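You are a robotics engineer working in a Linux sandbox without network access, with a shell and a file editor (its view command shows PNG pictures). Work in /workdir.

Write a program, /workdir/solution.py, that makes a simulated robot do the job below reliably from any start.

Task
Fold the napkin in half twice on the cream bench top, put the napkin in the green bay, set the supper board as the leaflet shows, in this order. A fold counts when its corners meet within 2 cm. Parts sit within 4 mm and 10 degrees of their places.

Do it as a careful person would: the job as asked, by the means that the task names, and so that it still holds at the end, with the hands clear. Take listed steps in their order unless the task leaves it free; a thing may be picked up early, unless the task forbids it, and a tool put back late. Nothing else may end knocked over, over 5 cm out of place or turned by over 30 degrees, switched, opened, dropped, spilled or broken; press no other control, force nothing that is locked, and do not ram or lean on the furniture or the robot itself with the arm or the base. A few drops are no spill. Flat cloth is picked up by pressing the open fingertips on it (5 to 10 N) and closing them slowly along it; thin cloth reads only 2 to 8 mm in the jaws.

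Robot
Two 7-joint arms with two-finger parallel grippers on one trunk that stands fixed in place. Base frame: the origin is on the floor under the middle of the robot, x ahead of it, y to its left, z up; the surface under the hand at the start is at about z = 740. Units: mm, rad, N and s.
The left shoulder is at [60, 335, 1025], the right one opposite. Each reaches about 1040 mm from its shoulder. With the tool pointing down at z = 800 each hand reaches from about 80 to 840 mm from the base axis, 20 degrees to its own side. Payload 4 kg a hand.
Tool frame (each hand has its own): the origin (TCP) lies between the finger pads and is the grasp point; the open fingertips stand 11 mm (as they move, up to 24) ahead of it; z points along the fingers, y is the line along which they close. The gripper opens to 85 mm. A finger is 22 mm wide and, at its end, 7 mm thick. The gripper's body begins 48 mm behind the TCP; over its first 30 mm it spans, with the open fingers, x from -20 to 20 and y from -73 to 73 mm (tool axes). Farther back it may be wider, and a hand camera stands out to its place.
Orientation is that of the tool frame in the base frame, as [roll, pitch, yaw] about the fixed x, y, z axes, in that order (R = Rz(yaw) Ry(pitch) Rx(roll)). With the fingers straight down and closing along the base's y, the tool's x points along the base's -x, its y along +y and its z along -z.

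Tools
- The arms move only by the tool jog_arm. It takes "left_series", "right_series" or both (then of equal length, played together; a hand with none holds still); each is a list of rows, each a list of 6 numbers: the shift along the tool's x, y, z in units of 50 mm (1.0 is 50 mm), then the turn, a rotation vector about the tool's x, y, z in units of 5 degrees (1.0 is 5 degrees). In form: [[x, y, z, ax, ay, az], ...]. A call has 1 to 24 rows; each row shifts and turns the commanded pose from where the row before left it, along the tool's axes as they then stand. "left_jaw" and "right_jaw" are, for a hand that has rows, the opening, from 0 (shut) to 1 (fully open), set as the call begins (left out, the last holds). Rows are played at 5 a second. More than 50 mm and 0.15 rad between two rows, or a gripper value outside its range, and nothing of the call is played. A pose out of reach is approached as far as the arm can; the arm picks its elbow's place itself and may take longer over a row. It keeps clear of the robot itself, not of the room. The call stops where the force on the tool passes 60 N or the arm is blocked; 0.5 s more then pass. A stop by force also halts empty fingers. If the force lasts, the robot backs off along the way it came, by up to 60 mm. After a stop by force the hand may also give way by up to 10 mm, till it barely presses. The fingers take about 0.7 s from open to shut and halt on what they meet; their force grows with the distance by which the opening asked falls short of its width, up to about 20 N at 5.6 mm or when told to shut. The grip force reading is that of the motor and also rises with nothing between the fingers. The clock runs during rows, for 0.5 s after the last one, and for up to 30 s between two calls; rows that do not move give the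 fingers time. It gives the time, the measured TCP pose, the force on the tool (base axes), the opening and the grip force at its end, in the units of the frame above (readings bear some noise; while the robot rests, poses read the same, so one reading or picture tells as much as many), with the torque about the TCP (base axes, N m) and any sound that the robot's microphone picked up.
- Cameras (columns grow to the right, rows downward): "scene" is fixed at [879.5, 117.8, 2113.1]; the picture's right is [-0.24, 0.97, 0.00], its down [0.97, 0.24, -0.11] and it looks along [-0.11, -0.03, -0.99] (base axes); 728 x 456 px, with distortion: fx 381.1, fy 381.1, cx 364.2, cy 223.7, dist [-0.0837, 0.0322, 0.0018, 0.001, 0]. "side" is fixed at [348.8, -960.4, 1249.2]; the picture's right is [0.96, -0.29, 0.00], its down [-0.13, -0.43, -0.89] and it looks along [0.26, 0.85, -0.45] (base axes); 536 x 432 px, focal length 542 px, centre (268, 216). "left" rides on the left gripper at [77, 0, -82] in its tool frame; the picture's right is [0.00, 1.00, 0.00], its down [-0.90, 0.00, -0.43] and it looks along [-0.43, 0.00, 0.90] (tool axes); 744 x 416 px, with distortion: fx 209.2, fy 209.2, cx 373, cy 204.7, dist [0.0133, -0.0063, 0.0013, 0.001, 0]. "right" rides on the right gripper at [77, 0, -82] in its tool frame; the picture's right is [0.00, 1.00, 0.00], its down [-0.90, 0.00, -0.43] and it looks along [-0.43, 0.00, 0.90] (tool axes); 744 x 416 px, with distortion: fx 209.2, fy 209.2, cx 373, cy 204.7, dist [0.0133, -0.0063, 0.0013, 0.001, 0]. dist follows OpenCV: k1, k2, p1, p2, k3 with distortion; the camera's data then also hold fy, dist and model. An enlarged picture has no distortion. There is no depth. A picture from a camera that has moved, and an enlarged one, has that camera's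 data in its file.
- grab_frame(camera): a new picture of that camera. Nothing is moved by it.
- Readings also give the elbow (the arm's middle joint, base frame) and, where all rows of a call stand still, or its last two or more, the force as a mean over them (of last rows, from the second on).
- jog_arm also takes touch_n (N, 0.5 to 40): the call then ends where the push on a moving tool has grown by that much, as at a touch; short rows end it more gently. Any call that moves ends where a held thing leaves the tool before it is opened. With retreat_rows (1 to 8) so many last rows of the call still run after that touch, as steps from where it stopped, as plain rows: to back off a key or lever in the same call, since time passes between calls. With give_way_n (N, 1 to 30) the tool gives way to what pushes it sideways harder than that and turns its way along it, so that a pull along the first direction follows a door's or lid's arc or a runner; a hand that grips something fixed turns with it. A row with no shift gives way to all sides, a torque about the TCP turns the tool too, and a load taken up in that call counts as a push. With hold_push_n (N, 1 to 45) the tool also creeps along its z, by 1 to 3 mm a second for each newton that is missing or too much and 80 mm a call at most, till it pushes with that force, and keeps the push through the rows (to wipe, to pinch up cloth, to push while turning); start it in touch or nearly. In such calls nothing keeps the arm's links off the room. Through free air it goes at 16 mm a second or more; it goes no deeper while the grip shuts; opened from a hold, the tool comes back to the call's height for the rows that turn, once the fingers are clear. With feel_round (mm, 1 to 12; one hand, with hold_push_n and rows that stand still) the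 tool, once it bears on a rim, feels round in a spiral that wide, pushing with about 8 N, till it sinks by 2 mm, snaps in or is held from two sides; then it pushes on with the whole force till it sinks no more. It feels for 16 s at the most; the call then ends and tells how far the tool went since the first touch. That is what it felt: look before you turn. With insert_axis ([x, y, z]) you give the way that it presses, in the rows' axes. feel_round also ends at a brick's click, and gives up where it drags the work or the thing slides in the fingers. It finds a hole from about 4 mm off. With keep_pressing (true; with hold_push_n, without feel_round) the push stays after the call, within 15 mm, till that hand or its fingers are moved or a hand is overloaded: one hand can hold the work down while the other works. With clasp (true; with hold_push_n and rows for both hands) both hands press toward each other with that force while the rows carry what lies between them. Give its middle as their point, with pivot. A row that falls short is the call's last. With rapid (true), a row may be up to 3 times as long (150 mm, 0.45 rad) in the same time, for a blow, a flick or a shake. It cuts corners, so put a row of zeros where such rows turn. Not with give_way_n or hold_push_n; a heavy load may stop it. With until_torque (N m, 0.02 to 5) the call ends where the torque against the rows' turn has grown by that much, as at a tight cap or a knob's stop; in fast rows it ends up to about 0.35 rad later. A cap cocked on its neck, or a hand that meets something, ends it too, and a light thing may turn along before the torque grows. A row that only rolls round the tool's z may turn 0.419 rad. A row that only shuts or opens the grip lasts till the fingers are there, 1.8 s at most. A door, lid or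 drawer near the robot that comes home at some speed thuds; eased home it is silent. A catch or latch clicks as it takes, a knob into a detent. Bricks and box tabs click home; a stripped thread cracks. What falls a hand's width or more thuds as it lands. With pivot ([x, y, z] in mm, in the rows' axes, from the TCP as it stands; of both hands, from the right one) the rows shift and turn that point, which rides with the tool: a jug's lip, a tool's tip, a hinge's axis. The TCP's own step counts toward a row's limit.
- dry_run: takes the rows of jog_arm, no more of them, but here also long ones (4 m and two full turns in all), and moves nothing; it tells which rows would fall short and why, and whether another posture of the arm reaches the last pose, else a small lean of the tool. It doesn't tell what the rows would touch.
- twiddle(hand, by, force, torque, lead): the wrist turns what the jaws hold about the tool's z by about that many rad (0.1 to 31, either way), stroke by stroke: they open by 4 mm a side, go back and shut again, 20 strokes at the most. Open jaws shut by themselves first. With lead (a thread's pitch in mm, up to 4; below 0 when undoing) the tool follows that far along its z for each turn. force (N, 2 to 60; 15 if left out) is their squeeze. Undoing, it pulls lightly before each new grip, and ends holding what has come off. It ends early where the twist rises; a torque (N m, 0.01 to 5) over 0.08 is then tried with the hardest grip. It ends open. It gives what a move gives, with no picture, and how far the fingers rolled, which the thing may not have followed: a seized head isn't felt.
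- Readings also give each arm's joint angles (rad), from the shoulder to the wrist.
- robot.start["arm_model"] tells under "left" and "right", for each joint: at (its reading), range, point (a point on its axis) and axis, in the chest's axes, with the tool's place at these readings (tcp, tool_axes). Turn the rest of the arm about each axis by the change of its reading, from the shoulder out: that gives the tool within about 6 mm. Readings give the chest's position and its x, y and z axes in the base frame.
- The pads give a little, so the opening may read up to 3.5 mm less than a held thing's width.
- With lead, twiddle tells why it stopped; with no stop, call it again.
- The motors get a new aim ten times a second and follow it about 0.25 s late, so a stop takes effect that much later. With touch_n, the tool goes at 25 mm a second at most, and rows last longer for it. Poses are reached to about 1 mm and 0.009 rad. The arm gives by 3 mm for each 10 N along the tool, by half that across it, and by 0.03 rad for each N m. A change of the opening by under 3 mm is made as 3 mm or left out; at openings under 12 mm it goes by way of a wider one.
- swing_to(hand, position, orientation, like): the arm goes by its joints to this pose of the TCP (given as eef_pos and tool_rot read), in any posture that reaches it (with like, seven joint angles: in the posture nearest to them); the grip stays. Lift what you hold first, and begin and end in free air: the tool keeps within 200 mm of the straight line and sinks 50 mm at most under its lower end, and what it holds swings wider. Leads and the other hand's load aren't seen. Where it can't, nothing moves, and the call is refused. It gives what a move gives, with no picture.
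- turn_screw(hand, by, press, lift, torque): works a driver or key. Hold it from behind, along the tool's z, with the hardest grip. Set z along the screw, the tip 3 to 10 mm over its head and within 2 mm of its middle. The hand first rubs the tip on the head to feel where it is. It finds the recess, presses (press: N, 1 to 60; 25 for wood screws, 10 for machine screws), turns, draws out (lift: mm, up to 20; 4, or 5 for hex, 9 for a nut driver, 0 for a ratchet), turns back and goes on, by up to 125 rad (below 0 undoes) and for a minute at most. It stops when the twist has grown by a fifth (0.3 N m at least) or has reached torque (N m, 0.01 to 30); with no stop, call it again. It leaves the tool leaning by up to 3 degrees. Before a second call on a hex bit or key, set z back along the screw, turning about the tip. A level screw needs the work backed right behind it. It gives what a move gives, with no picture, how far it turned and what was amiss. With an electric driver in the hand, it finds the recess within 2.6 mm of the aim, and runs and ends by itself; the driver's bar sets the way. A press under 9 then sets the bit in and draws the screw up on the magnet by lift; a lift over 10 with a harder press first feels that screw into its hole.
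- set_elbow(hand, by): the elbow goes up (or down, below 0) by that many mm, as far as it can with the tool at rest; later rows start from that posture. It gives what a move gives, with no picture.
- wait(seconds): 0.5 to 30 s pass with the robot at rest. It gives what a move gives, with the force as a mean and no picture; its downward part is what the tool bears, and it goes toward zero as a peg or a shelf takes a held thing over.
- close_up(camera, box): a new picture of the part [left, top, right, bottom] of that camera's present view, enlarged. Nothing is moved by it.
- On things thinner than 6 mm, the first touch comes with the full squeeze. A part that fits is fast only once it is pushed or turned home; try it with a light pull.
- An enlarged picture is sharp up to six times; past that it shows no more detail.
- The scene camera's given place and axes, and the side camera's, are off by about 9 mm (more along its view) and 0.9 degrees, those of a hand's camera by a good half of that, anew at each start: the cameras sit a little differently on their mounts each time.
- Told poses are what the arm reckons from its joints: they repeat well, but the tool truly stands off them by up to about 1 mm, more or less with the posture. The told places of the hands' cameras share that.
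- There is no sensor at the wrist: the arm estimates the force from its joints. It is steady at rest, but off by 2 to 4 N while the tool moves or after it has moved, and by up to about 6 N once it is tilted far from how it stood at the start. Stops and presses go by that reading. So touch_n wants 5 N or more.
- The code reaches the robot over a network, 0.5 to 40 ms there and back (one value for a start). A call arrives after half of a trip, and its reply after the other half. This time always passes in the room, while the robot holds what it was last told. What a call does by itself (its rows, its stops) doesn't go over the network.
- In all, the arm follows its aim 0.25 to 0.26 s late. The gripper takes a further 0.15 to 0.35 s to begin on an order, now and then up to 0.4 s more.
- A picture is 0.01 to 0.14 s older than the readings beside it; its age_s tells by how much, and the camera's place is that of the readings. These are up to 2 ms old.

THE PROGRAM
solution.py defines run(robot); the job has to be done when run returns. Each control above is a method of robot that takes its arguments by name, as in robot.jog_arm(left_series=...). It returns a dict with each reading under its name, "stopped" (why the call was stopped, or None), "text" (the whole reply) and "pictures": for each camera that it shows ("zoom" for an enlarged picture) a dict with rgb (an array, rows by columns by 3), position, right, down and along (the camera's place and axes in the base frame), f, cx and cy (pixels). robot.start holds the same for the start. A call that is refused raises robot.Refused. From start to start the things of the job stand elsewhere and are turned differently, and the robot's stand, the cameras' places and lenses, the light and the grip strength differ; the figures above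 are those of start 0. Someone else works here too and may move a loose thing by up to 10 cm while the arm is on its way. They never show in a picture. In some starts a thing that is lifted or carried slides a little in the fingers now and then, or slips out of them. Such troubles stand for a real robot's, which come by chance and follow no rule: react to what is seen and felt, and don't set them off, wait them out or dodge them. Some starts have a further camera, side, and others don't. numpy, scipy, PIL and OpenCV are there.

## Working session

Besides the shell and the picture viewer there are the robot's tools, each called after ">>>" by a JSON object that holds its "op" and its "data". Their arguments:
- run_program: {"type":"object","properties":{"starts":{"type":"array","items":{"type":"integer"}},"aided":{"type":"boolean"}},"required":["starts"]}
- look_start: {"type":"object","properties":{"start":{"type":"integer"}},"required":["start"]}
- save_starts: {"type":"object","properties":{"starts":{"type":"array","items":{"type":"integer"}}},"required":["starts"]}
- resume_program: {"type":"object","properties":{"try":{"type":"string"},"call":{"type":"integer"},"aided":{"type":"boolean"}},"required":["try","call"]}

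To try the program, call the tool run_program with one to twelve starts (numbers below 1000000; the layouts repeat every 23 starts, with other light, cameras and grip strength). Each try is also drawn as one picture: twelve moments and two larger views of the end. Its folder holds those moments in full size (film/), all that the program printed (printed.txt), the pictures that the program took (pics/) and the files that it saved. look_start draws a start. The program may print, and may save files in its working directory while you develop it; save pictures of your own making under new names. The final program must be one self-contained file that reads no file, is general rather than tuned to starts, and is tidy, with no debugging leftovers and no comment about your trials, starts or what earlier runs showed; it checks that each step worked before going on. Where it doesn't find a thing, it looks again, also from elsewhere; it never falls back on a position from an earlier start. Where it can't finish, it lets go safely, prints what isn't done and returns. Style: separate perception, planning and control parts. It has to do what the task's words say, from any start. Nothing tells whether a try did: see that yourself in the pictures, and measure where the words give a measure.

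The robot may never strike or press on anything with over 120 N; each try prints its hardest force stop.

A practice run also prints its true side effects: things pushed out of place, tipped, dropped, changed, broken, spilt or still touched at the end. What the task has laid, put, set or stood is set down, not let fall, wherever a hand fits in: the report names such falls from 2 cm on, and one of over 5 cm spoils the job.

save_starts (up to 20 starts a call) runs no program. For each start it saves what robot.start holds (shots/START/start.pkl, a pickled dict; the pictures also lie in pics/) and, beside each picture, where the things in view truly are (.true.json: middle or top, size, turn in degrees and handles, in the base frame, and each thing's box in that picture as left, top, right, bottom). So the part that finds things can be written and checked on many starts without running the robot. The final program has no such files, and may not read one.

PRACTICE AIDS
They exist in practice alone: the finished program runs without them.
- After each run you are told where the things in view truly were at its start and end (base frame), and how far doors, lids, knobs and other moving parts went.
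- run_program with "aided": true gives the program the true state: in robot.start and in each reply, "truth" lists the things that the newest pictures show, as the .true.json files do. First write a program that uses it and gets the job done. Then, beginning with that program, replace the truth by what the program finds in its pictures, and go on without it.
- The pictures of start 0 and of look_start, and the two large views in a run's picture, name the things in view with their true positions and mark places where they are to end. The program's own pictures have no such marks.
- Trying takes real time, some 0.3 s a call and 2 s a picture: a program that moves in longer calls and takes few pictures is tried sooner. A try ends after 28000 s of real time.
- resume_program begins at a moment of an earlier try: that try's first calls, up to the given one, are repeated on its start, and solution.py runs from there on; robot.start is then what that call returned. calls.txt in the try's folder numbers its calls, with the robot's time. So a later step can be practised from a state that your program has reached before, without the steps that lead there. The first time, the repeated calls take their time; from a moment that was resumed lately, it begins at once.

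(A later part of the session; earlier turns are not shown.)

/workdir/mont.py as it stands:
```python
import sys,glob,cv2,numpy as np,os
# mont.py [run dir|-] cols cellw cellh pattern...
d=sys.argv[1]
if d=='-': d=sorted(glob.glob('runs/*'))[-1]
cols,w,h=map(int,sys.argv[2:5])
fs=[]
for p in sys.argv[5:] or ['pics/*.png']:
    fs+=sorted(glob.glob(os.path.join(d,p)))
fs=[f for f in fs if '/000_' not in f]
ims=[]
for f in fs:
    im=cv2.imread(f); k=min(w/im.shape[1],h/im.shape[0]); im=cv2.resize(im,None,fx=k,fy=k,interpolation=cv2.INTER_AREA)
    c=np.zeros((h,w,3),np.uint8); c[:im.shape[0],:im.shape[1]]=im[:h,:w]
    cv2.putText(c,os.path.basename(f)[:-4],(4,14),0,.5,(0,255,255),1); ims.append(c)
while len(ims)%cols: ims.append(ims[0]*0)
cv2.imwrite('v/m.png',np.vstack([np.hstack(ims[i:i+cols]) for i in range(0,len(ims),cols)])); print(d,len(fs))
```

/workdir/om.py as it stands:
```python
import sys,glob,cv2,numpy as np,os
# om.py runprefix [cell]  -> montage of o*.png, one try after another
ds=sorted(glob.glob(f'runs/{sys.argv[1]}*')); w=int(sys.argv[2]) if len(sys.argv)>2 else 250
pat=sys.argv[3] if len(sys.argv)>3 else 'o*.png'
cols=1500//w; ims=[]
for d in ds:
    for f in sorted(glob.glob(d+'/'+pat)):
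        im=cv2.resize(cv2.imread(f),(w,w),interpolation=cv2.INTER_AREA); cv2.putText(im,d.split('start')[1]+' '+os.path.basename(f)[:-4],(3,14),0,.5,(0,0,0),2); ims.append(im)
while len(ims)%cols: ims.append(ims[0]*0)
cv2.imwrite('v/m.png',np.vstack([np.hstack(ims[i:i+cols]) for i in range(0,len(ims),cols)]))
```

>>> {"op": "run_program", "data": {"starts": [0,1,2,3,5,7,10,18], "aided": true}}

```text
start 0: the program ran to its end; ended at 302 s after 174 calls; force stops 0; side effects: none; picture: runs/047_start0/film.png
truly, at the start (base frame, mm): napkin middle [689.0, 391.0, 754.0], its own corners [[719.0, 417.0, 740.0], [767.0, 352.0, 741.0], [667.0, 270.0, 744.0], [620.0, 516.0, 741.0]], 35% lying open; cream bench top top [840.0, 130.0, 740.0], turned -90.0 degrees; green bay top [730.0, 60.0, 752.0], turned -90.0 degrees; milk bottle middle [681.0, -400.0, 786.0], turned -165.0 degrees; candle holder middle [556.0, 103.0, 757.0], turned 154.0 degrees; clementine middle [570.0, 15.0, 760.0], turned -110.0 degrees; mince pie middle [563.0, -109.0, 751.0], turned -1.0 degrees; mince pie middle [565.0, -211.0, 751.0], turned -168.0 degrees; candle middle [641.0, -319.0, 766.0], turned 61.0 degrees; candle ring middle [579.0, 197.0, 744.0], turned -71.0 degrees; carrot middle [768.0, -303.0, 749.0], turned 20.0 degrees; candle rest middle [555.0, -290.0, 748.0], turned -90.0 degrees; supper board middle [730.0, -40.0, 753.0], turned -90.0 degrees
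truly, at the end (base frame, mm): napkin middle [717.0, 374.0, 745.0], its own corners [[756.0, 312.0, 741.0], [673.0, 172.0, 744.0], [523.0, 445.0, 742.0], [813.0, 570.0, 742.0]], 79% lying open; cream bench top top [840.0, 130.0, 740.0], turned -90.0 degrees; green bay top [718.0, -10.0, 752.0], turned -81.0 degrees; milk bottle middle [681.0, -400.0, 786.0], turned -165.0 degrees; candle holder middle [551.0, 97.0, 757.0], turned 144.0 degrees; clementine middle [570.0, 15.0, 760.0], turned -110.0 degrees; mince pie middle [563.0, -109.0, 751.0], turned -1.0 degrees; mince pie middle [565.0, -211.0, 751.0], turned -168.0 degrees; candle middle [641.0, -319.0, 766.0], turned 61.0 degrees; candle ring middle [545.0, 160.0, 744.0], turned -156.0 degrees; carrot middle [773.0, -320.0, 750.0], turned 13.0 degrees
not spread

start 1: the program ran to its end; ended at 325 s after 205 calls; force stops 0; side effects: none; picture: runs/047_start1/film.png
truly, at the start (base frame, mm): napkin middle [280.0, 704.0, 754.0], its own corners [[283.0, 758.0, 741.0], [367.0, 730.0, 750.0], [384.0, 621.0, 742.0], [143.0, 700.0, 741.0]], 36% lying open; cream bench top top [573.0, 615.0, 740.0], turned -45.0 degrees; green bay top [545.0, 488.0, 752.0], turned -45.0 degrees; milk bottle middle [797.0, 117.0, 786.0], turned 117.0 degrees; candle holder middle [438.0, 373.0, 757.0], turned 46.0 degrees; clementine middle [485.0, 300.0, 760.0], turned -23.0 degrees; mince pie middle [543.0, 239.0, 751.0], turned -53.0 degrees; mince pie middle [587.0, 159.0, 751.0], turned 54.0 degrees; candle middle [658.0, 185.0, 766.0], turned 51.0 degrees; candle ring middle [358.0, 395.0, 744.0], turned 169.0 degrees; carrot middle [764.0, 202.0, 749.0], turned 40.0 degrees; supper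 board middle [615.0, 417.0, 753.0], turned -45.0 degrees; candle rest middle [668.0, 117.0, 748.0], turned -45.0 degrees
truly, at the end (base frame, mm): napkin middle [280.0, 704.0, 754.0], its own corners [[283.0, 758.0, 741.0], [367.0, 730.0, 750.0], [384.0, 621.0, 742.0], [143.0, 700.0, 741.0]], 36% lying open; cream bench top top [573.0, 615.0, 740.0], turned -45.0 degrees; green bay top [545.0, 488.0, 752.0], turned -45.0 degrees; milk bottle middle [797.0, 117.0, 786.0], turned 117.0 degrees; candle holder middle [438.0, 373.0, 757.0], turned 46.0 degrees; clementine middle [485.0, 300.0, 760.0], turned -23.0 degrees; mince pie middle [543.0, 239.0, 751.0], turned -53.0 degrees; mince pie middle [587.0, 159.0, 751.0], turned 54.0 degrees; candle middle [658.0, 185.0, 766.0], turned 51.0 degrees; candle ring middle [358.0, 395.0, 744.0], turned 169.0 degrees; carrot middle [764.0, 202.0, 749.0], turned 40.0 degrees
not spread

start 2: the program ran to its end; ended at 735 s after 401 calls; force stops 0; side effects: napkin is still touched; picture: runs/047_start2/film.png
truly, at the start (base frame, mm): napkin middle [653.0, 288.0, 755.0], its own corners [[676.0, 315.0, 741.0], [737.0, 261.0, 741.0], [672.0, 187.0, 741.0], [540.0, 365.0, 741.0]], 32% lying open; cream bench top top [840.0, 30.0, 740.0], turned -90.0 degrees; green bay top [730.0, -40.0, 752.0], turned -90.0 degrees; milk bottle middle [766.0, -468.0, 786.0], turned -176.0 degrees; candle holder middle [545.0, -58.0, 757.0], turned -55.0 degrees; clementine middle [576.0, 104.0, 760.0], turned 109.0 degrees; mince pie middle [565.0, -148.0, 751.0], turned -52.0 degrees; mince pie middle [569.0, -241.0, 751.0], turned -81.0 degrees; candle middle [594.0, -491.0, 766.0], turned 140.0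 degrees; candle ring middle [688.0, 112.0, 744.0], turned -69.0 degrees; carrot middle [694.0, -386.0, 749.0], turned -1.0 degrees; candle rest middle [555.0, -390.0, 748.0], turned -90.0 degrees; supper board middle [730.0, -140.0, 753.0], turned -90.0 degrees
truly, at the end (base frame, mm): napkin middle [775.0, 386.0, 743.0], its own corners [[689.0, 242.0, 741.0], [565.0, 439.0, 741.0], [849.0, 584.0, 741.0], [982.0, 346.0, 741.0]], 86% lying open; cream bench top top [840.0, 30.0, 740.0], turned -90.0 degrees; green bay top [730.0, -40.0, 752.0], turned -90.0 degrees; milk bottle middle [766.0, -468.0, 786.0], turned -176.0 degrees; candle holder middle [545.0, -58.0, 757.0], turned -55.0 degrees; clementine middle [576.0, 104.0, 760.0], turned 109.0 degrees; mince pie middle [565.0, -148.0, 751.0], turned -52.0 degrees; mince pie middle [569.0, -241.0, 751.0], turned -81.0 degrees; candle middle [594.0, -491.0, 766.0], turned 140.0 degrees; candle ring middle [681.0, -507.0, 744.0], turned -90.0 degrees; carrot middle [694.0, -386.0, 749.0], turned -1.0 degrees; supper board middle [730.0, -140.0, 753.0], turned -90.0 degrees
the napkin could not be pinched up

start 3: the program ran to its end; ended at 322 s after 178 calls; force stops 0; side effects: none; picture: runs/047_start3/film.png
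truly, at the start (base frame, mm): napkin middle [642.0, 238.0, 754.0], its own corners [[662.0, 276.0, 741.0], [729.0, 235.0, 741.0], [664.0, 151.0, 741.0], [513.0, 302.0, 741.0]], 36% lying open; cream bench top top [840.0, -20.0, 740.0], turned -90.0 degrees; green bay top [730.0, -90.0, 752.0], turned -90.0 degrees; milk bottle middle [767.0, -539.0, 786.0], turned 11.0 degrees; candle holder middle [565.0, 82.0, 757.0], turned 68.0 degrees; clementine middle [542.0, -185.0, 760.0], turned -102.0 degrees; mince pie middle [561.0, -258.0, 751.0], turned -92.0 degrees; mince pie middle [555.0, -371.0, 751.0], turned -87.0 degrees; candle middle [657.0, -518.0, 766.0], turned 120.0 degrees; candle ring middle [580.0, -13.0, 744.0], turned -16.0 degrees; carrot middle [715.0, -464.0, 749.0], turned 7.0 degrees; candle rest middle [555.0, -440.0, 748.0], turned -90.0 degrees; supper board middle [730.0, -190.0, 753.0], turned -90.0 degrees
truly, at the end (base frame, mm): napkin middle [674.0, 383.0, 745.0], its own corners [[685.0, 291.0, 741.0], [612.0, 183.0, 741.0], [508.0, 447.0, 741.0], [793.0, 567.0, 741.0]], 73% lying open; cream bench top top [840.0, -20.0, 740.0], turned -90.0 degrees; green bay top [730.0, -90.0, 752.0], turned -90.0 degrees; milk bottle middle [767.0, -539.0, 786.0], turned 11.0 degrees; candle holder middle [565.0, 82.0, 757.0], turned 68.0 degrees; clementine middle [542.0, -185.0, 760.0], turned -102.0 degrees; mince pie middle [561.0, -258.0, 751.0], turned -92.0 degrees; mince pie middle [555.0, -371.0, 751.0], turned -87.0 degrees; candle middle [657.0, -518.0, 766.0], turned 120.0 degrees; candle ring middle [580.0, -13.0, 744.0], turned -16.0 degrees; carrot middle [715.0, -464.0, 749.0], turned 7.0 degrees; cube middle [774.0, 919.0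, 758.0], turned -72.0 degrees; cube middle [843.0, 920.0, 758.0], turned -89.0 degrees; candle rest middle [555.0, -440.0, 748.0], turned -90.0 degrees
not spread

start 5: the program ran to its end; ended at 445 s after 270 calls; force stops 0; side effects: none; picture: runs/047_start5/film.png
truly, at the start (base frame, mm): napkin middle [753.0, -354.0, 755.0], its own corners [[804.0, -353.0, 741.0], [780.0, -435.0, 741.0], [687.0, -448.0, 741.0], [738.0, -213.0, 742.0]], 36% lying open; cream bench top top [651.0, -608.0, 740.0], turned -135.0 degrees; green bay top [523.0, -580.0, 752.0], turned -135.0 degrees; milk bottle middle [167.0, -833.0, 786.0], turned 16.0 degrees; candle holder middle [401.0, -449.0, 757.0], turned -133.0 degrees; clementine middle [351.0, -497.0, 760.0], turned -149.0 degrees; mince pie middle [269.0, -593.0, 751.0], turned -19.0 degrees; mince pie middle [109.0, -776.0, 751.0], turned 119.0 degrees; candle middle [243.0, -671.0, 766.0], turned 54.0 degrees; candle ring middle [484.0, -370.0, 744.0], turned 135.0 degrees; carrot middle [304.0, -891.0, 749.0], turned -49.0 degrees; candle rest middle [152.0, -704.0, 748.0], turned -135.0 degrees
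truly, at the end (base frame, mm): napkin middle [535.0, -575.0, 755.0], its own corners [[544.0, -643.0, 759.0], [512.0, -603.0, 746.0], [676.0, -494.0, 743.0], [676.0, -556.0, 742.0]], 37% lying open; cream bench top top [651.0, -608.0, 740.0], turned -135.0 degrees; green bay top [415.0, -675.0, 752.0], turned -135.0 degrees; milk bottle middle [136.0, -861.0, 786.0], turned 18.0 degrees; candle holder middle [401.0, -449.0, 757.0], turned -133.0 degrees; clementine middle [351.0, -497.0, 760.0], turned -149.0 degrees; mince pie middle [269.0, -593.0, 751.0], turned -19.0 degrees; mince pie middle [109.0, -776.0, 751.0], turned 119.0 degrees; candle middle [243.0, -671.0, 766.0], turned 54.0 degrees; candle ring middle [474.0, -380.0, 744.0], turned 136.0 degrees; carrot middle [248.0, -954.0, 750.0], turned -39.0 degrees; supper board middle [345.0, -747.0, 753.0], turned -135.0 degrees; leaflet middle [584.0, -907.0, 873.0], turned -142.0 degrees; candle rest middle [152.0, -704.0, 748.0], turned -135.0 degrees

start 7: the program ran to its end; ended at 500 s after 284 calls; force stops 0; side effects: none; picture: runs/047_start7/film.png
truly, at the start (base frame, mm): napkin middle [649.0, 192.0, 755.0], its own corners [[659.0, 237.0, 741.0], [735.0, 202.0, 746.0], [721.0, 75.0, 745.0], [511.0, 228.0, 741.0]], 37% lying open; cream bench top top [840.0, -70.0, 740.0], turned -90.0 degrees; green bay top [730.0, -140.0, 752.0], turned -90.0 degrees; milk bottle middle [568.0, -401.0, 786.0], turned -45.0 degrees; candle holder middle [524.0, -99.0, 757.0], turned -80.0 degrees; clementine middle [558.0, -193.0, 760.0], turned 37.0 degrees; mince pie middle [568.0, -293.0, 751.0], turned -105.0 degrees; mince pie middle [590.0, -588.0, 751.0], turned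 111.0 degrees; candle middle [855.0, -500.0, 766.0], turned 33.0 degrees; candle ring middle [570.0, -35.0, 744.0], turned -85.0 degrees; carrot middle [712.0, -516.0, 749.0], turned -10.0 degrees; candle rest middle [555.0, -490.0, 748.0], turned -90.0 degrees; supper board middle [730.0, -240.0, 753.0], turned -90.0 degrees
truly, at the end (base frame, mm): napkin middle [741.0, -127.0, 756.0], its own corners [[800.0, -4.0, 745.0], [818.0, -28.0, 741.0], [841.0, -143.0, 751.0], [840.0, -151.0, 750.0]], 32% lying open; cream bench top top [840.0, -70.0, 740.0], turned -90.0 degrees; green bay top [720.0, -282.0, 752.0], turned -89.0 degrees; milk bottle middle [568.0, -401.0, 786.0], turned -45.0 degrees; candle holder middle [524.0, -99.0, 757.0], turned -80.0 degrees; clementine middle [558.0, -193.0, 760.0], turned 37.0 degrees; mince pie middle [568.0, -293.0, 751.0], turned -105.0 degrees; mince pie middle [590.0, -588.0, 751.0], turned 110.0 degrees; candle middle [855.0, -500.0, 766.0], turned 33.0 degrees; candle ring middle [570.0, -35.0, 744.0], turned -85.0 degrees; carrot middle [713.0, -597.0, 749.0], turned 4.0 degrees; supper board middle [721.0, -382.0, 753.0], turned -89.0 degrees; leaflet middle [1026.0, -203.0, 873.0], turned -89.0 degrees; candle rest middle [555.0, -490.0, 748.0], turned -90.0 degrees

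start 10: the program ran to its end; ended at 367 s after 218 calls; force stops 0; side effects: napkin is still touched; picture: runs/047_start10/film.png
truly, at the start (base frame, mm): napkin middle [674.0, 239.0, 755.0], its own corners [[711.0, 274.0, 741.0], [757.0, 208.0, 752.0], [683.0, 139.0, 741.0], [564.0, 319.0, 741.0]], 35% lying open; cream bench top top [840.0, 30.0, 740.0], turned -90.0 degrees; green bay top [762.0, -252.0, 752.0], turned 93.0 degrees; milk bottle middle [644.0, -483.0, 786.0], turned -134.0 degrees; candle holder middle [562.0, -15.0, 757.0], turned -120.0 degrees; clementine middle [575.0, -113.0, 760.0], turned -84.0 degrees; mince pie middle [586.0, -213.0, 751.0], turned -72.0 degrees; mince pie middle [574.0, -307.0, 751.0], turned -66.0 degrees; candle middle [839.0, -455.0, 766.0], turned 6.0 degrees; candle ring middle [534.0, 66.0, 744.0], turned 114.0 degrees; carrot middle [667.0, -416.0, 749.0], turned -1.0 degrees; candle rest middle [555.0, -390.0, 748.0], turned -90.0 degrees
truly, at the end (base frame, mm): napkin middle [702.0, 86.0, 742.0], its own corners [[794.0, 278.0, 745.0], [892.0, -21.0, 741.0], [593.0, -106.0, 743.0], [524.0, 199.0, 741.0]], 93% lying open; cream bench top top [840.0, 30.0, 740.0], turned -90.0 degrees; green bay top [822.0, -380.0, 752.0], turned 102.0 degrees; milk bottle middle [644.0, -483.0, 786.0], turned -134.0 degrees; candle holder middle [562.0, -15.0, 757.0], turned -120.0 degrees; clementine middle [575.0, -113.0, 760.0], turned -84.0 degrees; mince pie middle [586.0, -213.0, 751.0], turned -72.0 degrees; mince pie middle [574.0, -307.0, 751.0], turned -66.0 degrees; candle middle [850.0, -490.0, 766.0], turned -13.0 degrees; candle ring middle [527.0, 57.0, 744.0], turned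 93.0 degrees; carrot middle [666.0, -453.0, 749.0], turned -11.0 degrees; supper board middle [801.0, -283.0, 753.0], turned 102.0 degrees; leaflet middle [1038.0, -187.0, 873.0], turned -92.0 degrees; candle rest middle [555.0, -390.0, 748.0], turned -90.0 degrees
the napkin could not be pinched up

start 18: the program ran to its end; ended at 306 s after 178 calls; force stops 0; side effects: none; picture: runs/047_start18/film.png
truly, at the start (base frame, mm): napkin middle [682.0, 228.0, 756.0], its own corners [[714.0, 276.0, 741.0], [754.0, 191.0, 743.0], [693.0, 154.0, 741.0], [586.0, 336.0, 741.0]], 33% lying open; cream bench top top [840.0, -70.0, 740.0], turned -90.0 degrees; green bay top [730.0, -140.0, 752.0], turned -90.0 degrees; milk bottle middle [878.0, -549.0, 786.0], turned 5.0 degrees; candle holder middle [545.0, -153.0, 757.0], turned 11.0 degrees; clementine middle [553.0, -233.0, 760.0], turned -90.0 degrees; mince pie middle [537.0, -352.0, 751.0], turned -63.0 degrees; mince pie middle [782.0, -513.0, 751.0], turned 120.0 degrees; candle middle [610.0, -549.0, 766.0], turned -123.0 degrees; candle ring middle [545.0, 40.0, 744.0], turned 165.0 degrees; carrot middle [656.0, -494.0, 749.0], turned 1.0 degrees; candle rest middle [555.0, -490.0, 748.0], turned -90.0 degrees; supper board middle [730.0, -240.0, 753.0], turned -90.0 degrees
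truly, at the end (base frame, mm): napkin middle [642.0, 65.0, 746.0], its own corners [[675.0, 14.0, 741.0], [530.0, -105.0, 748.0], [486.0, 198.0, 740.0], [799.0, 206.0, 741.0]], 74% lying open; cream bench top top [840.0, -70.0, 740.0], turned -90.0 degrees; green bay top [698.0, -174.0, 752.0], turned -82.0 degrees; milk bottle middle [878.0, -549.0, 786.0], turned 5.0 degrees; candle holder middle [545.0, -153.0, 757.0], turned 11.0 degrees; clementine middle [553.0, -233.0, 760.0], turned -90.0 degrees; mince pie middle [537.0, -352.0, 751.0], turned -63.0 degrees; mince pie middle [782.0, -513.0, 751.0], turned 120.0 degrees; candle middle [610.0, -549.0, 766.0], turned -123.0 degrees; candle ring middle [509.0, 21.0, 744.0], turned 114.0 degrees; carrot middle [657.0, -501.0, 750.0], turned 4.0 degrees; supper board middle [712.0, -273.0, 753.0], turned -82.0 degrees; candle rest middle [555.0, -490.0, 748.0], turned -90.0 degrees
not spread
```

```bash
cd /workdir; for s in 0 1 7; do echo == $s; grep -v -e refit -e '^  pull' runs/047_start$s/log.txt | cut -c1-130 | head -42; done; python3 om.py 047_start[0237] 165
```

```text
== 0
o00 t60 n37 0.34  box 171 193 | -124,272,0 -76,207,1 -176,125,4 -222,371,1 
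  stroke 0.4 [-7.4 -1.8  7. ] [-1.1, 0.6, 0.8] None
o01 t82 n47 0.57 CUT box 233 272 | -123,275,0 -86,204,1 -330,204,2 -215,493,1 
o02 t85 n50 0.58  box 234 272 | -123,275,0 -86,204,1 -330,204,2 -215,493,1 
  stroke 3.1 [-22.8  -3.2  25.9] [-1.9, 2.1, 0.0] None
o03 t106 n60 0.51 CUT box 208 270 | -123,275,0 -87,205,1 -337,225,2 -193,501,1 10:79
o04 t108 n63 0.57  box 237 263 | -123,275,0 -87,205,1 -337,225,2 -193,501,1 10:79
  stroke 2.9 [-21.7   0.5  29.4] [-1.9, 1.3, 0.5] None
o05 t128 n73 0.52 CUT box 216 264 | -123,275,0 -88,207,3 -341,253,2 -161,507,1 10:77
o06 t132 n76 0.57  box 238 260 | -123,275,0 -88,207,3 -341,253,2 -161,507,1 10:77
  stroke 3.3 [-8.4 -2.4 10.2] [-0.9, 1.6, 0.8] None
o07 t153 n86 0.58 CUT box 235 262 | -123,275,0 -87,209,7 -344,287,2 -134,518,1 10:76
o08 t155 n89 0.58  box 238 263 | -123,275,0 -87,209,7 -344,287,2 -134,518,1 10:76
  stroke 1.9 [ 0.2 -1.1  0.8] [-0.9, 1.7, 2.3] None
o09 t175 n99 0.58 CUT box 240 261 | -122,276,0 -88,210,12 -342,330,2 -99,525,1 10:75
o10 t177 n102 0.59  box 242 262 | -122,276,0 -88,210,12 -342,330,2 -99,525,1 10:75
  stroke 4.1 [15.7  2.1 -6. ] [0.9, 2.0, 4.7] None
o11 t197 n112 0.59  box 250 260 | -122,276,0 -91,210,18 -334,365,2 -67,526,1 10:75
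  stroke 2.6 [-16.4  -1.8  19.6] [-0.8, 1.5, 0.2] None
o12 t215 n122 0.58 CUT box 240 282 | -122,276,0 -111,199,33 -308,417,2 -10,504,1 
o13 t217 n125 0.59  box 254 268 | -122,276,0 -111,199,33 -308,417,2 -10,504,1 
  stroke 3.2 [-25.7   3.3  25.7] [-1.1, 3.1, 0.6] None
o14 t236 n135 0.54 CUT box 229 266 | -122,276,0 -183,202,1 -286,441,2 21,467,1 
o15 t239 n138 0.57  box 255 263 | -122,276,0 -183,202,1 -286,441,2 21,467,1 
  stroke 3.7 [-19.9   0.9  19.1] [-3.4, 0.3, -0.4] None
o16 t257 n147 0.55 CUT box 247 262 | -122,276,1 -184,198,1 -259,464,2 45,432,1 
o17 t259 n150 0.56  box 250 266 | -122,276,1 -184,198,1 -259,464,2 45,432,1 
  stroke 3.6 [-18.2   2.4  18.4] [-0.9, 1.1, -0.2] None
o18 t276 n159 0.56  box 253 264 | -122,276,0 -182,186,1 -225,490,2 66,398,1 
  stroke 1.4 [2.1 2.5 1.3] [-0.5, 4.1, 7.3] None
o19 t290 n168 0.77  box 287 292 | -151,69,1 -260,-71,3 -373,208,0 -71,298,1 
  stroke 1.4 [-0.6 -0.4  0.9] [-1.1, -1.8, 3.7] None
SPREAD 174
not spread
== 1
o00 t58 n37 0.35  box 188 199 | -97,311,1 -59,231,10 -125,143,2 -237,371,1 
  stroke 41.4 [-210.6  -95.    96.3] [-0.8, -0.6, 1.3] None
o01 t80 n47 0.06 CUT box 74 92 | -97,311,1 -59,231,10 -125,143,2 -237,371,1 
o02 t82 n50 0.34  box 186 198 | -97,311,1 -59,231,10 -125,143,2 -237,371,1 
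  stroke 11.1 [-205.2  -92.7   69.6] [0.3, -3.2, 1.3] None
o03 t102 n62 0.07 CUT box 76 103 | -97,311,1 -59,231,10 -125,143,2 -237,371,1 
o04 t105 n65 0.34  box 187 198 | -97,311,1 -59,231,10 -125,143,2 -237,371,1 
  stroke 16.3 [-205.3  -95.    72.6] [1.2, -2.5, 1.4] None
o05 t127 n77 0.06 CUT box 74 94 | -97,311,1 -59,231,10 -125,143,2 -237,371,1 
o06 t129 n80 0.34  box 187 198 | -97,311,1 -59,231,10 -125,143,2 -237,371,1 
  stroke 13.2 [-203.2  -94.3   69.2] [0.7, -2.6, 1.1] None
o07 t150 n92 0.07 CUT box 72 97 | -97,311,1 -59,231,10 -125,143,2 -237,371,1 
o08 t152 n95 0.34  box 187 198 | -97,311,1 -59,231,10 -125,143,2 -237,371,1 
  stroke 10.4 [-200.8  -93.    67. ] [-0.5, -2.1, 0.6] None
o09 t174 n107 0.07 CUT box 70 105 | -97,311,1 -59,231,10 -125,143,2 -237,371,1 
o10 t176 n110 0.34  box 186 198 | -97,311,1 -59,231,10 -125,143,2 -237,371,1 
  stroke 8.6 [-205.1  -93.1   65.4] [-0.9, -2.9, 3.1] None
o11 t197 n122 0.07 CUT box 75 95 | -97,311,1 -59,231,10 -125,143,2 -237,371,1 
o12 t199 n125 0.34  box 187 198 | -97,311,1 -59,231,10 -125,143,2 -237,371,1 
  stroke 8.6 [-204.9  -91.7   65.4] [0.8, -2.7, 0.6] None
o13 t219 n137 0.07 CUT box 74 97 | -97,311,1 -59,231,10 -125,143,2 -237,371,1 
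o14 t221 n140 0.34  box 186 198 | -97,311,1 -59,231,10 -125,143,2 -237,371,1 
  stroke 44.4 [-208.8  -96.8  101.8] [-1.4, -2.1, 1.3] None
o15 t240 n150 0.06 CUT box 74 94 | -97,311,1 -59,231,10 -125,143,2 -237,371,1 
o16 t242 n153 0.34  box 186 198 | -97,311,1 -59,231,10 -125,143,2 -237,371,1 
  stroke 13.0 [-203.   -93.1   68.4] [2.1, -2.3, -0.4] None
o17 t263 n165 0.07 CUT box 72 99 | -97,311,1 -59,231,10 -125,143,2 -237,371,1 
o18 t265 n168 0.34  box 187 198 | -97,311,1 -59,231,10 -125,143,2 -237,371,1 
  stroke 20.2 [-202.   -95.8   78.4] [-1.2, -1.7, -0.6] None
o19 t284 n180 0.07 CUT box 73 100 | -97,311,1 -59,231,10 -125,143,2 -237,371,1 
o20 t286 n183 0.34  box 187 198 | -97,311,1 -59,231,10 -125,143,2 -237,371,1 
  stroke 17.2 [-203.3  -95.3   74.8] [0.5, -3.0, 2.1] None
o21 t307 n195 0.07 CUT box 73 97 | -97,311,1 -59,231,10 -125,143,2 -237,371,1 
o22 t309 n198 0.34  box 187 198 | -97,311,1 -59,231,10 -125,143,2 -237,371,1 
  stroke 12.2 [-200.2  -92.9   67.9] [1.3, -1.2, 2.7] None
SPREAD 205
not spread
== 7
o00 t63 n38 0.36  box 193 199 | -186,302,1 -109,267,6 -122,140,5 -333,291,1 
  stroke 3.7 [16.2 -5.  -5.4] [-1.8, -6.3, 10.6] None
o01 t83 n48 0.40 CUT box 200 219 | -184,303,1 -104,286,1 -33,163,3 -330,185,1 
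o02 t85 n51 0.42  box 224 226 | -184,303,1 -104,286,1 -33,163,3 -330,185,1 
  stroke 1.7 [-0.7  0.1  1.6] [-2.9, 0.7, 7.1] None
o03 t104 n61 0.47  box 203 265 | -152,329,1 -112,251,6 -355,287,2 -138,510,1 
  stroke 4.1 [-0.5  1.7  3.6] [-0.3, 1.6, 2.9] None
o04 t128 n71 0.46  box 221 247 | -152,329,1 -112,251,5 -288,179,1 -253,487,1 
  stroke 2.2 [ 3.2 -0.1 -1.4] [1.2, 4.5, 2.7] None
o05 t149 n81 0.54 CUT box 222 264 | -149,332,1 -115,256,5 -373,359,2 -137,566,1 
o06 t151 n84 0.58  box 242 272 | -149,332,1 -115,256,5 -373,359,2 -137,566,1 
  stroke 3.3 [16.4 -0.1 -5.4] [5.0, 8.7, 8.7] None
o07 t171 n94 0.54 CUT box 237 269 | -148,333,1 -140,239,32 -334,456,2 -28,530,1 
o08 t173 n97 0.56  box 239 272 | -148,333,1 -140,239,32 -334,456,2 -28,530,1 
  stroke 3.6 [22.9 -3.8 -4.8] [7.8, 4.9, 18.4] None
   STOP 104 row 2 (left hand): the held thing left the tool; the commanded pose is now the measu
o09 t194 n107 0.58  box 269 273 | -95,294,1 -151,378,1 139,258,2 -71,31,3 
  stroke 1.6 [ 1.9 -0.2  1.8] [2.7, -1.7, 5.5] None
o10 t210 n116 0.72  box 282 300 | -232,433,1 -306,580,1 -1,492,2 -125,206,2 
  stroke 3.2 [22.7 -3.1 -4.2] [7.6, 4.8, 22.1] None
   STOP 123 row 2 (left hand): the held thing left the tool; the commanded pose is now the measu
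o11 t232 n126 0.89  box 290 295 | -158,446,1 75,234,1 -158,28,1 -350,218,1 
  stroke 1.7 [ 1.  -2.3  1.4] [0.0, -2.0, 4.4] None
o12 t246 n135 0.96  box 303 304 | -159,473,1 75,261,1 -136,33,1 -360,235,1 
  stroke 1.8 [-0.9 -0.4  1.7] [-0.9, 1.0, 3.9] None
o13 t261 n144 0.97  box 305 306 | -148,471,1 86,261,1 -127,30,1 -352,237,2 
SPREAD 144
  berth [-135.3  248.6] 69 shift 0 turn 21 [ 2.9 -0. ] 0.13
  stroke -0.4 [ 0.4 -0.4 -0.9] [1.2, 0.8, 4.9] None
o14 t277 n153 0.90  box 293 293 | -168,469,1 73,276,1 -115,36,1 -342,221,1 
  stroke 1.6 [ 0.2 -0.1  1.6] [-0.7, 3.0, 5.8] None
o15 t293 n162 0.93  box 300 301 | -241,430,1 49,307,1 -94,28,1 -346,134,1 
  stroke 1.7 [ 0.5 -1.4  1.5] [0.6, -2.8, 5.8] None
o16 t308 n171 0.95  box 302 303 | -250,449,1 39,326,1 -83,41,1 -359,156,1 
  stroke 1.5 [-0.6 -1.   1.8] [-2.0, 0.3, 4.9] None
o17 t321 n180 0.97  box 305 306 | -238,452,1 51,329,1 -74,42,1 -354,163,1 
  spots [-3.  -1.1]
  pinch left 2.9 lean 0
  pinch right 2.0 lean 0
  at [0, 1] [2.0, 2.9] s00 z 52 38 25 25 10:14 32:14
  at [1, 0] [2.0, 2.9] s01 z 50 39 27 28 10:11 32:13
  at [1, 1] [2.0, 2.9] s02 z 2 2 1 1 10:14 32:10
```

View /workdir/v/m.png

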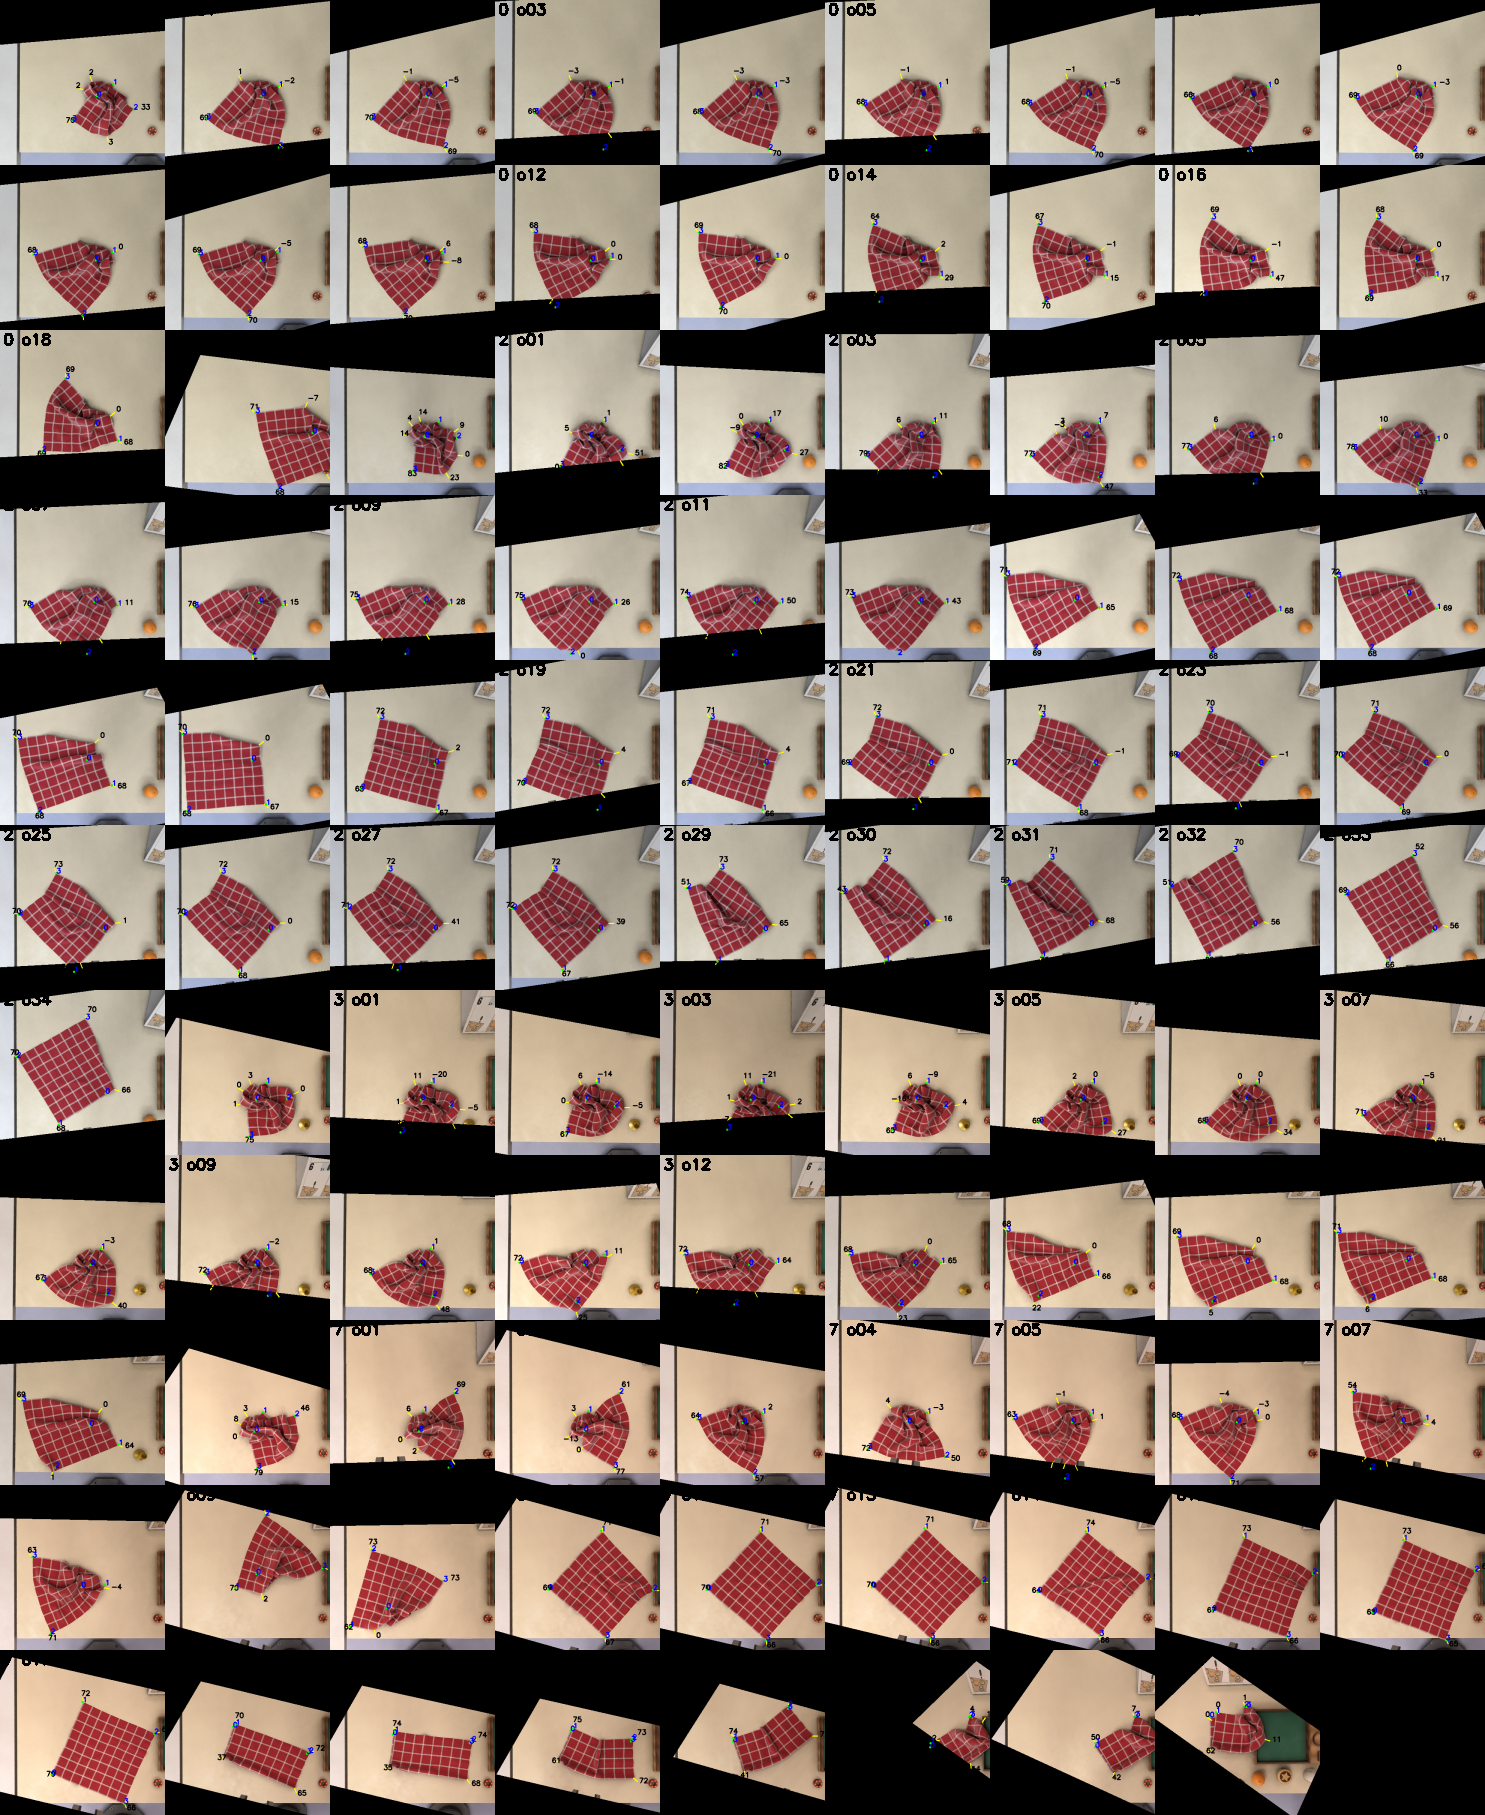

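```bash
cd /workdir && grep -v refit runs/047_start0/log.txt | cut -c1-130 | head -12; echo ..; tail -8 runs/047_start0/log.txt | cut -c1-130;  echo == 7; grep -v -e refit -e '^  pull' runs/047_start7/log.txt | cut -c1-130 | tail -n +43; echo == 5;  grep -v -e refit -e '^  pull' -e stroke runs/047_start5/log.txt | cut -c1-120 | tail -n 28; grep pull runs/047_start1/log.txt | head -2
```

```text
o00 t60 n37 0.34  box 171 193 | -124,272,0 -76,207,1 -176,125,4 -222,371,1 
  pull 435 371 [[-218.0, 341.0], [-193.0, 493.0], [-54.0, 560.0], [80.0, 484.0], [95.0, 331.0]] -146
  stroke 0.4 [-7.4 -1.8  7. ] [-1.1, 0.6, 0.8] None
o01 t82 n47 0.57 CUT box 233 272 | -123,275,0 -86,204,1 -330,204,2 -215,493,1 
o02 t85 n50 0.58  box 234 272 | -123,275,0 -86,204,1 -330,204,2 -215,493,1 
  pull 294 291 [[-214.0, 465.0], [-77.0, 482.0], [49.0, 425.0], [125.0, 309.0], [122.0, 152.0]] -152
  pull 317 226 [[-307.0, 220.0], [-216.0, 144.0], [-80.0, 119.0], [32.0, 158.0], [122.0, 263.0]] 151
  stroke 3.1 [-22.8  -3.2  25.9] [-1.9, 2.1, 0.0] None
o03 t106 n60 0.51 CUT box 208 270 | -123,275,0 -87,205,1 -337,225,2 -193,501,1 10:79
o04 t108 n63 0.57  box 237 263 | -123,275,0 -87,205,1 -337,225,2 -193,501,1 10:79
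  pull 319 230 [[-312.0, 237.0], [-230.0, 151.0], [-97.0, 111.0], [18.0, 138.0], [120.0, 232.0]] 150
  pull 296 290 [[-195.0, 472.0], [-57.0, 475.0], [62.0, 405.0], [125.0, 282.0], [106.0, 126.0]] -152
..
  pull 289 280 [[-171.0, 215.0], [-189.0, 157.0], [-213.0, 81.0], [-231.0, 24.0], [-256.0, -52.0]] 3
  stroke 1.4 [2.1 2.5 1.3] [-0.5, 4.1, 7.3] None
o19 t290 n168 0.77  box 287 292 | -151,69,1 -260,-71,3 -373,208,0 -71,298,1 
  pull 119 135 [[-89.0, 274.0], [-79.0, 291.0], [-61.0, 327.0], [-50.0, 366.0], [-45.0, 405.0]] 10
  pull 252 0 [[-346.0, 195.0], [-346.0, 195.0], [-346.0, 195.0], [-346.0, 195.0], [-346.0, 195.0]] 0
  stroke 1.4 [-0.6 -0.4  0.9] [-1.1, -1.8, 3.7] None
SPREAD 174
not spread
== 7
o18 t375 n208 0.48  box 149 307 | -47,387,3 -37,377,2 -150,83,1 -155,92,1 10:14 32:10
FOLD1 208
  berth [-162.3  256.3] -4 shift 0 turn 17 [20.1 -3.3] 0.14
  stroke -3.5 [ 0.2 -0.4 -3.5] [-0.9, 0.4, 3.7] None
o19 t391 n217 0.47  box 149 307 | -77,408,3 -66,401,2 -105,92,1 -112,100,1 10:13 32:11
  pinch left 7.7 lean 3
  pinch right 7.3 lean 23
   STOP 232 row 6 (left hand): the held thing left the tool; the commanded pose is now the measu
  at [75, 76] [7.3, 7.3] s03 z 3 2 1 1 10:14 32:11
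  at [0, 1] [7.3, 7.3] s04 z 3 2 1 1 10:14 32:11
  at [1, 2] [7.3, 7.3] s05 z 3 2 1 1 10:14 32:11
o20 t443 n248 0.42  box 151 273 | -62,358,3 -53,347,2 -97,109,1 -105,116,1 10:14 32:11
FOLD2 248
  delivery left [-111.2  210.     0. ] [ -62.2 -118.8   22. ] -90
  stroke -6.2 [ 0.1  0.2 -6.3] [-1.9, 2.1, 4.2] None
o21 t456 n257 0.43  box 150 279 | -106,368,3 -92,366,2 35,148,1 25,147,1 10:14 32:10
  pinch left 12.3 lean 0
   s06 z 2 1 1 1 10:15 32:7
   STOP 265 row 18 (left hand): the held thing left the tool; the commanded pose is now the meas
   12.3 s07 z 3 1 1 1 10:17 32:6
o22 t481 n272 0.20 CUT box 134 157 | -129,239,3 -112,237,1 -7,82,1 -5,76,1 10:17 32:6
o23 t484 n275 0.30  box 139 218 | -129,239,3 -112,237,1 -7,82,1 -5,76,1 10:17 32:6
  in bay [-133.4  121.4] 33
  stroke -12.0 [  4.8   2.6 -17.6] [0.5, 5.9, 2.7] None
o24 t500 n284 0.29  box 141 198 | -42,62,5 -24,38,1 0,-76,11 -1,-84,10 10:30 32:8
DONE 284
== 5
  pinch right 1.6 lean 3
  pinch left 2.0 lean 9
  at [2, 0] [2.0, 1.6] s00 z 33 23 46 23 10:17 32:29
  at [1, 1] [2.0, 1.6] s01 z 37 24 47 24 10:17 32:30
  at [1, 1] [2.0, 1.6] s02 z 1 1 3 2 10:54 32:37
o15 t312 n194 0.49  box 149 313 | -38,278,1 -50,224,1 -362,215,3 -349,248,2 10:55 32:36
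FOLD1 194
  berth [-179.3  199.1] 20 shift 17 turn -75 [28.6 -3.3] 0.47
o16 t329 n203 0.49  box 152 309 | -38,100,1 -94,91,1 -218,367,3 -181,367,2 10:56 32:37
  pinch right 6.0 lean 3
  pinch left 7.5 lean 33
   STOP 217 row 7 (left hand): the held thing left the tool; the commanded pose is now the measu
  at [37, 31] [7.5, 7.5] s03 z 1 1 3 2 10:57 32:45
  at [1, 1] [7.5, 7.5] s04 z 1 1 3 2 10:57 32:45
  at [1, 1] [7.5, 7.5] s05 z 1 1 3 2 10:57 32:45
o17 t390 n234 0.29  box 152 183 | -57,175,1 -112,170,1 -167,318,3 -123,310,2 10:55 32:45
FOLD2 234
  delivery right [-106.5  200.     0. ] [-153.2 -129.2   22. ] -90
o18 t403 n243 0.28  box 152 180 | 6,184,2 -53,170,1 -127,310,4 -83,309,2 10:62 32:45
  pinch right 11.6 lean 0
   s06 z 1 1 2 2 10:56 32:45
   STOP 251 row 18 (right hand): the held thing left the tool; the commanded pose is now the mea
   11.2 s07 z 1 1 3 2 10:62 32:50
o19 t427 n258 0.33 CUT box 142 227 | -32,23,1 -88,50,1 -117,273,3 -68,259,2 10:62 32:50
o20 t430 n261 0.37  box 148 246 | -32,23,1 -88,50,1 -117,273,3 -68,259,2 10:62 32:50
  in bay [-148.9 -150.9] 23
o21 t444 n270 0.33  box 143 233 | -46,-114,19 -97,-109,6 -59,83,3 -15,40,2 10:53 32:62
DONE 270
  pull 432 438 [[-223.0, 345.0], [-125.0, 444.0], [4.0, 495.0], [143.0, 488.0], [283.0, 412.0]] -135
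  pull 432 433 [[-139.0, 169.0], [-26.0, 209.0], [99.0, 271.0], [214.0, 351.0], [317.0, 446.0]] 111
```

```bash
cd /workdir && grep -n "^def drag" -B32 -A22 runs/013_start0/solution.py | cut -c1-220 | head -90; grep -n "^def run" -A24 runs/013_start0/solution.py | cut -c1-220; python3 mont.py runs/047_start5 4 372 300 o1[45].png s0[012].png o1[67].png s03.png
```

```text
149-def at(P,z): return np.array([P[0],P[1],z])
150-LAY={(689,391):0,(280,704):1,(653,288):2,(642,238):3,(659,286):4,(753,-354):5,(654,384):6,(649,192):7,(660,403):8,(692,393):9,(674,239):10,(694,276):11,(661,313):12,(662,179):13,(694,251):14,(678,380):15,(653,305):16
151-def layout(g):
152-    c=g.robot.start['truth']; c=[t for t in c if t['name']=='napkin'][0]['centre']; return LAY.get((int(c[0]),int(c[1])))
153-
154-def redmask(im):
155-    im=im.astype(np.float32); m=((im[...,0]-im[...,1])/(im[...,0]+im[...,1]+10)>.25)&(im[...,1]<im[...,2]*1.25)
156-    return cv2.morphologyEx(m.astype(np.uint8),cv2.MORPH_CLOSE,np.ones((9,9),np.uint8))
157-def inward(g,c,r=45):
158-    im,_=ortho(g.pic,np.array(c),0,2*r,2*r,1,742); m=redmask(im); y,x=np.mgrid[:2*r,:2*r]-r+.5; k=(x*x+y*y<r*r)
159-    m=(m>0)&k
160-    if not m.any(): return np.array([1.,0,0]),0
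161-    return unit([-y[m].mean(),-x[m].mean(),0]),m.sum()/k.sum()
162-def grip_corner(g,h,c,pts,inset=33):
163-    d,fr=inward(g,c); P=at(c+d*inset,740); best=None
164-    for da in (0,.4,-.4,.78,-.78):
165-        yaw,t=lean(g,h,[P]+[at(p,740+p[2]) for p in pts],ang(d)+da); cost=-t+abs(da)*.4
166-        if best is None or cost<best[0]: best=(cost,tool(yaw,t))
167-    R=best[1]
168-    return (P,R,d) if pinch(g,h,P,R,nudge=d*5) else (None,None,None)
169-def square(C,L=312):
170-    c=C[:,:2].mean(0); z=(C[:,0]-c[0])+1j*(C[:,1]-c[1]); k=np.exp(-1j*np.pi/2*np.arange(4)); a=np.angle((z/k).sum())
171-    q=L/2**.5*np.exp(1j*a)*k
172-    return c,np.stack([q.real,q.imag],1)
173-
174-def wrap(a): return (a+np.pi)%(2*np.pi)-np.pi
175-def orient(g,h,P,yaw):
176-    out=unit(at(P-g.kin[h].sh,0)); ax=np.cross(out,[0,0,1.])
177-    for t in np.radians(np.arange(0,46,2.5)):
178-        R=rot(ax*t)@tool(yaw)
179-        if reach(g,h,tip(at(P,740+P[2]),R),R)<715: break
180-    return R
181:def drag(g,h,c,pts,yaws,inset=33,step=22,d=None):
182-    "yaws: outward direction of the corner at each point"
183-    if d is None: d,fr=inward(g,c)
184-    P=at(c+d*inset,740); y0=ang(d); ys=[y0]
185-    for y in yaws: ys.append(ys[-1]+wrap(y+np.pi-ys[-1]))
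186-    ys=np.array(ys); best=None
187-    for off in (0,np.pi):
188-        rel=np.array([y+off-ang(p-g.kin[h].sh) for y,p in zip(ys,[P]+pts)]); rel=np.unwrap(rel); rel-=np.floor(rel[0]/2/np.pi)*2*np.pi
189-        cost=np.abs(rel-np.pi).max()
190-        if best is None or cost<best[0]: best=(cost,off)
191-    ys=ys+best[1]; best=None
192-    for da in (0,.4,-.4,.78,-.78):
193-        for t in np.radians(np.arange(0,46,2.5)):
194-            if reach(g,h,P+[0,0,24],tool(ys[0]+da,-t))<715: break
195-        if best is None or t+abs(da)*.4<best[0]: best=(t+abs(da)*.4,da,t)
196-    R=tool(ys[0]+best[1],-best[2]); ys=ys+best[1]
197-    if not pinch(g,h,P,R,nudge=d*5): return False
198-    way=[]; prev=(at(P,15),ys[0])
199-    for p,y in zip(pts,ys[1:]):
200-        n=int(np.ceil(max(np.linalg.norm(p-prev[0])/step,abs(y-prev[1])/.12,1)))
201-        for k in range(1,n+1):
202-            q=prev[0]+(p-prev[0])*k/n; R=orient(g,h,q,prev[1]+(y-prev[1])*k/n); way.append((tip(at(q,740),R,q[2]),R))
203-        prev=(p,y)
246:def run(robot):
247-    g=Rig(robot); B=Bench(g.truth['cream bench top']); k=layout(g); h='right' if k in(5,19) else 'left'
248-    V=lambda x,y,z=0: at(B.W(x,y),z); D=lambda a: np.radians(a)+B.yaw
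249-    def L(tag=''):
250-        c=np.mean(g.truth['napkin']['own_corners'],0); c=B.L(c); return look(g,h,B,B.W(-130,max(c[1],360)),tag=tag)
251-    C=L()
252-    drag(g,h,C[3],[V(-200,450,25),V(-50,440,25),V(110,300,25),V(110,300,3)],[D(60),D(10),D(-25),D(-25)]); unpinch(g,h); C=L()
253-    u=unit(at(C[2]-C[0],0)); Q=at(C[0]+u*430,25)
254-    drag(g,h,C[2],[Q,at(Q,3)],[ang(u)]*2); unpinch(g,h); C=L()
255-    d,fr=inward(g,C[0])
256-    if fr>.5: print('hidden'); return
257-    drag(g,h,C[0],[V(-280,210,20),V(-280,210,3)],[D(-135)]*2); unpinch(g,h); C=L()
258-    drag(g,h,C[3],[V(-5,205,20),V(-5,205,3)],[D(-45)]*2); unpinch(g,h); C=L()
259-    for it in range(7):
260-        c,q=square(C,312); dfc=[(q[i]@q[i]-(C[i,:2]-c)@q[i])/np.linalg.norm(q[i]) for i in range(4)]; err=np.linalg.norm(C[:,:2]-c-q,axis=1)
261-        if err.max()<5: break
262-        i=int(np.argmax(err+dfc)); d,fr=inward(g,C[i]); T=at(c+q[i]*1.04,0)
263-        slide2(g,h,C[i]+d*24,T+d*24); C=L('s%d'%i)
264-    if err.max()>14: return
265-    var=k%3
266-    # fold: left edge (1,2) onto right edge (0,3)
267-    for a,b,o in ((2,3,1),(1,0,2)):
268-        if a==2: C0=C.copy()
269-        u=unit(at(C0[b]-C0[a],0)); v=unit(at(C0[o]-C0[a],0))
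270-        if var==0:
runs/047_start5 8
```

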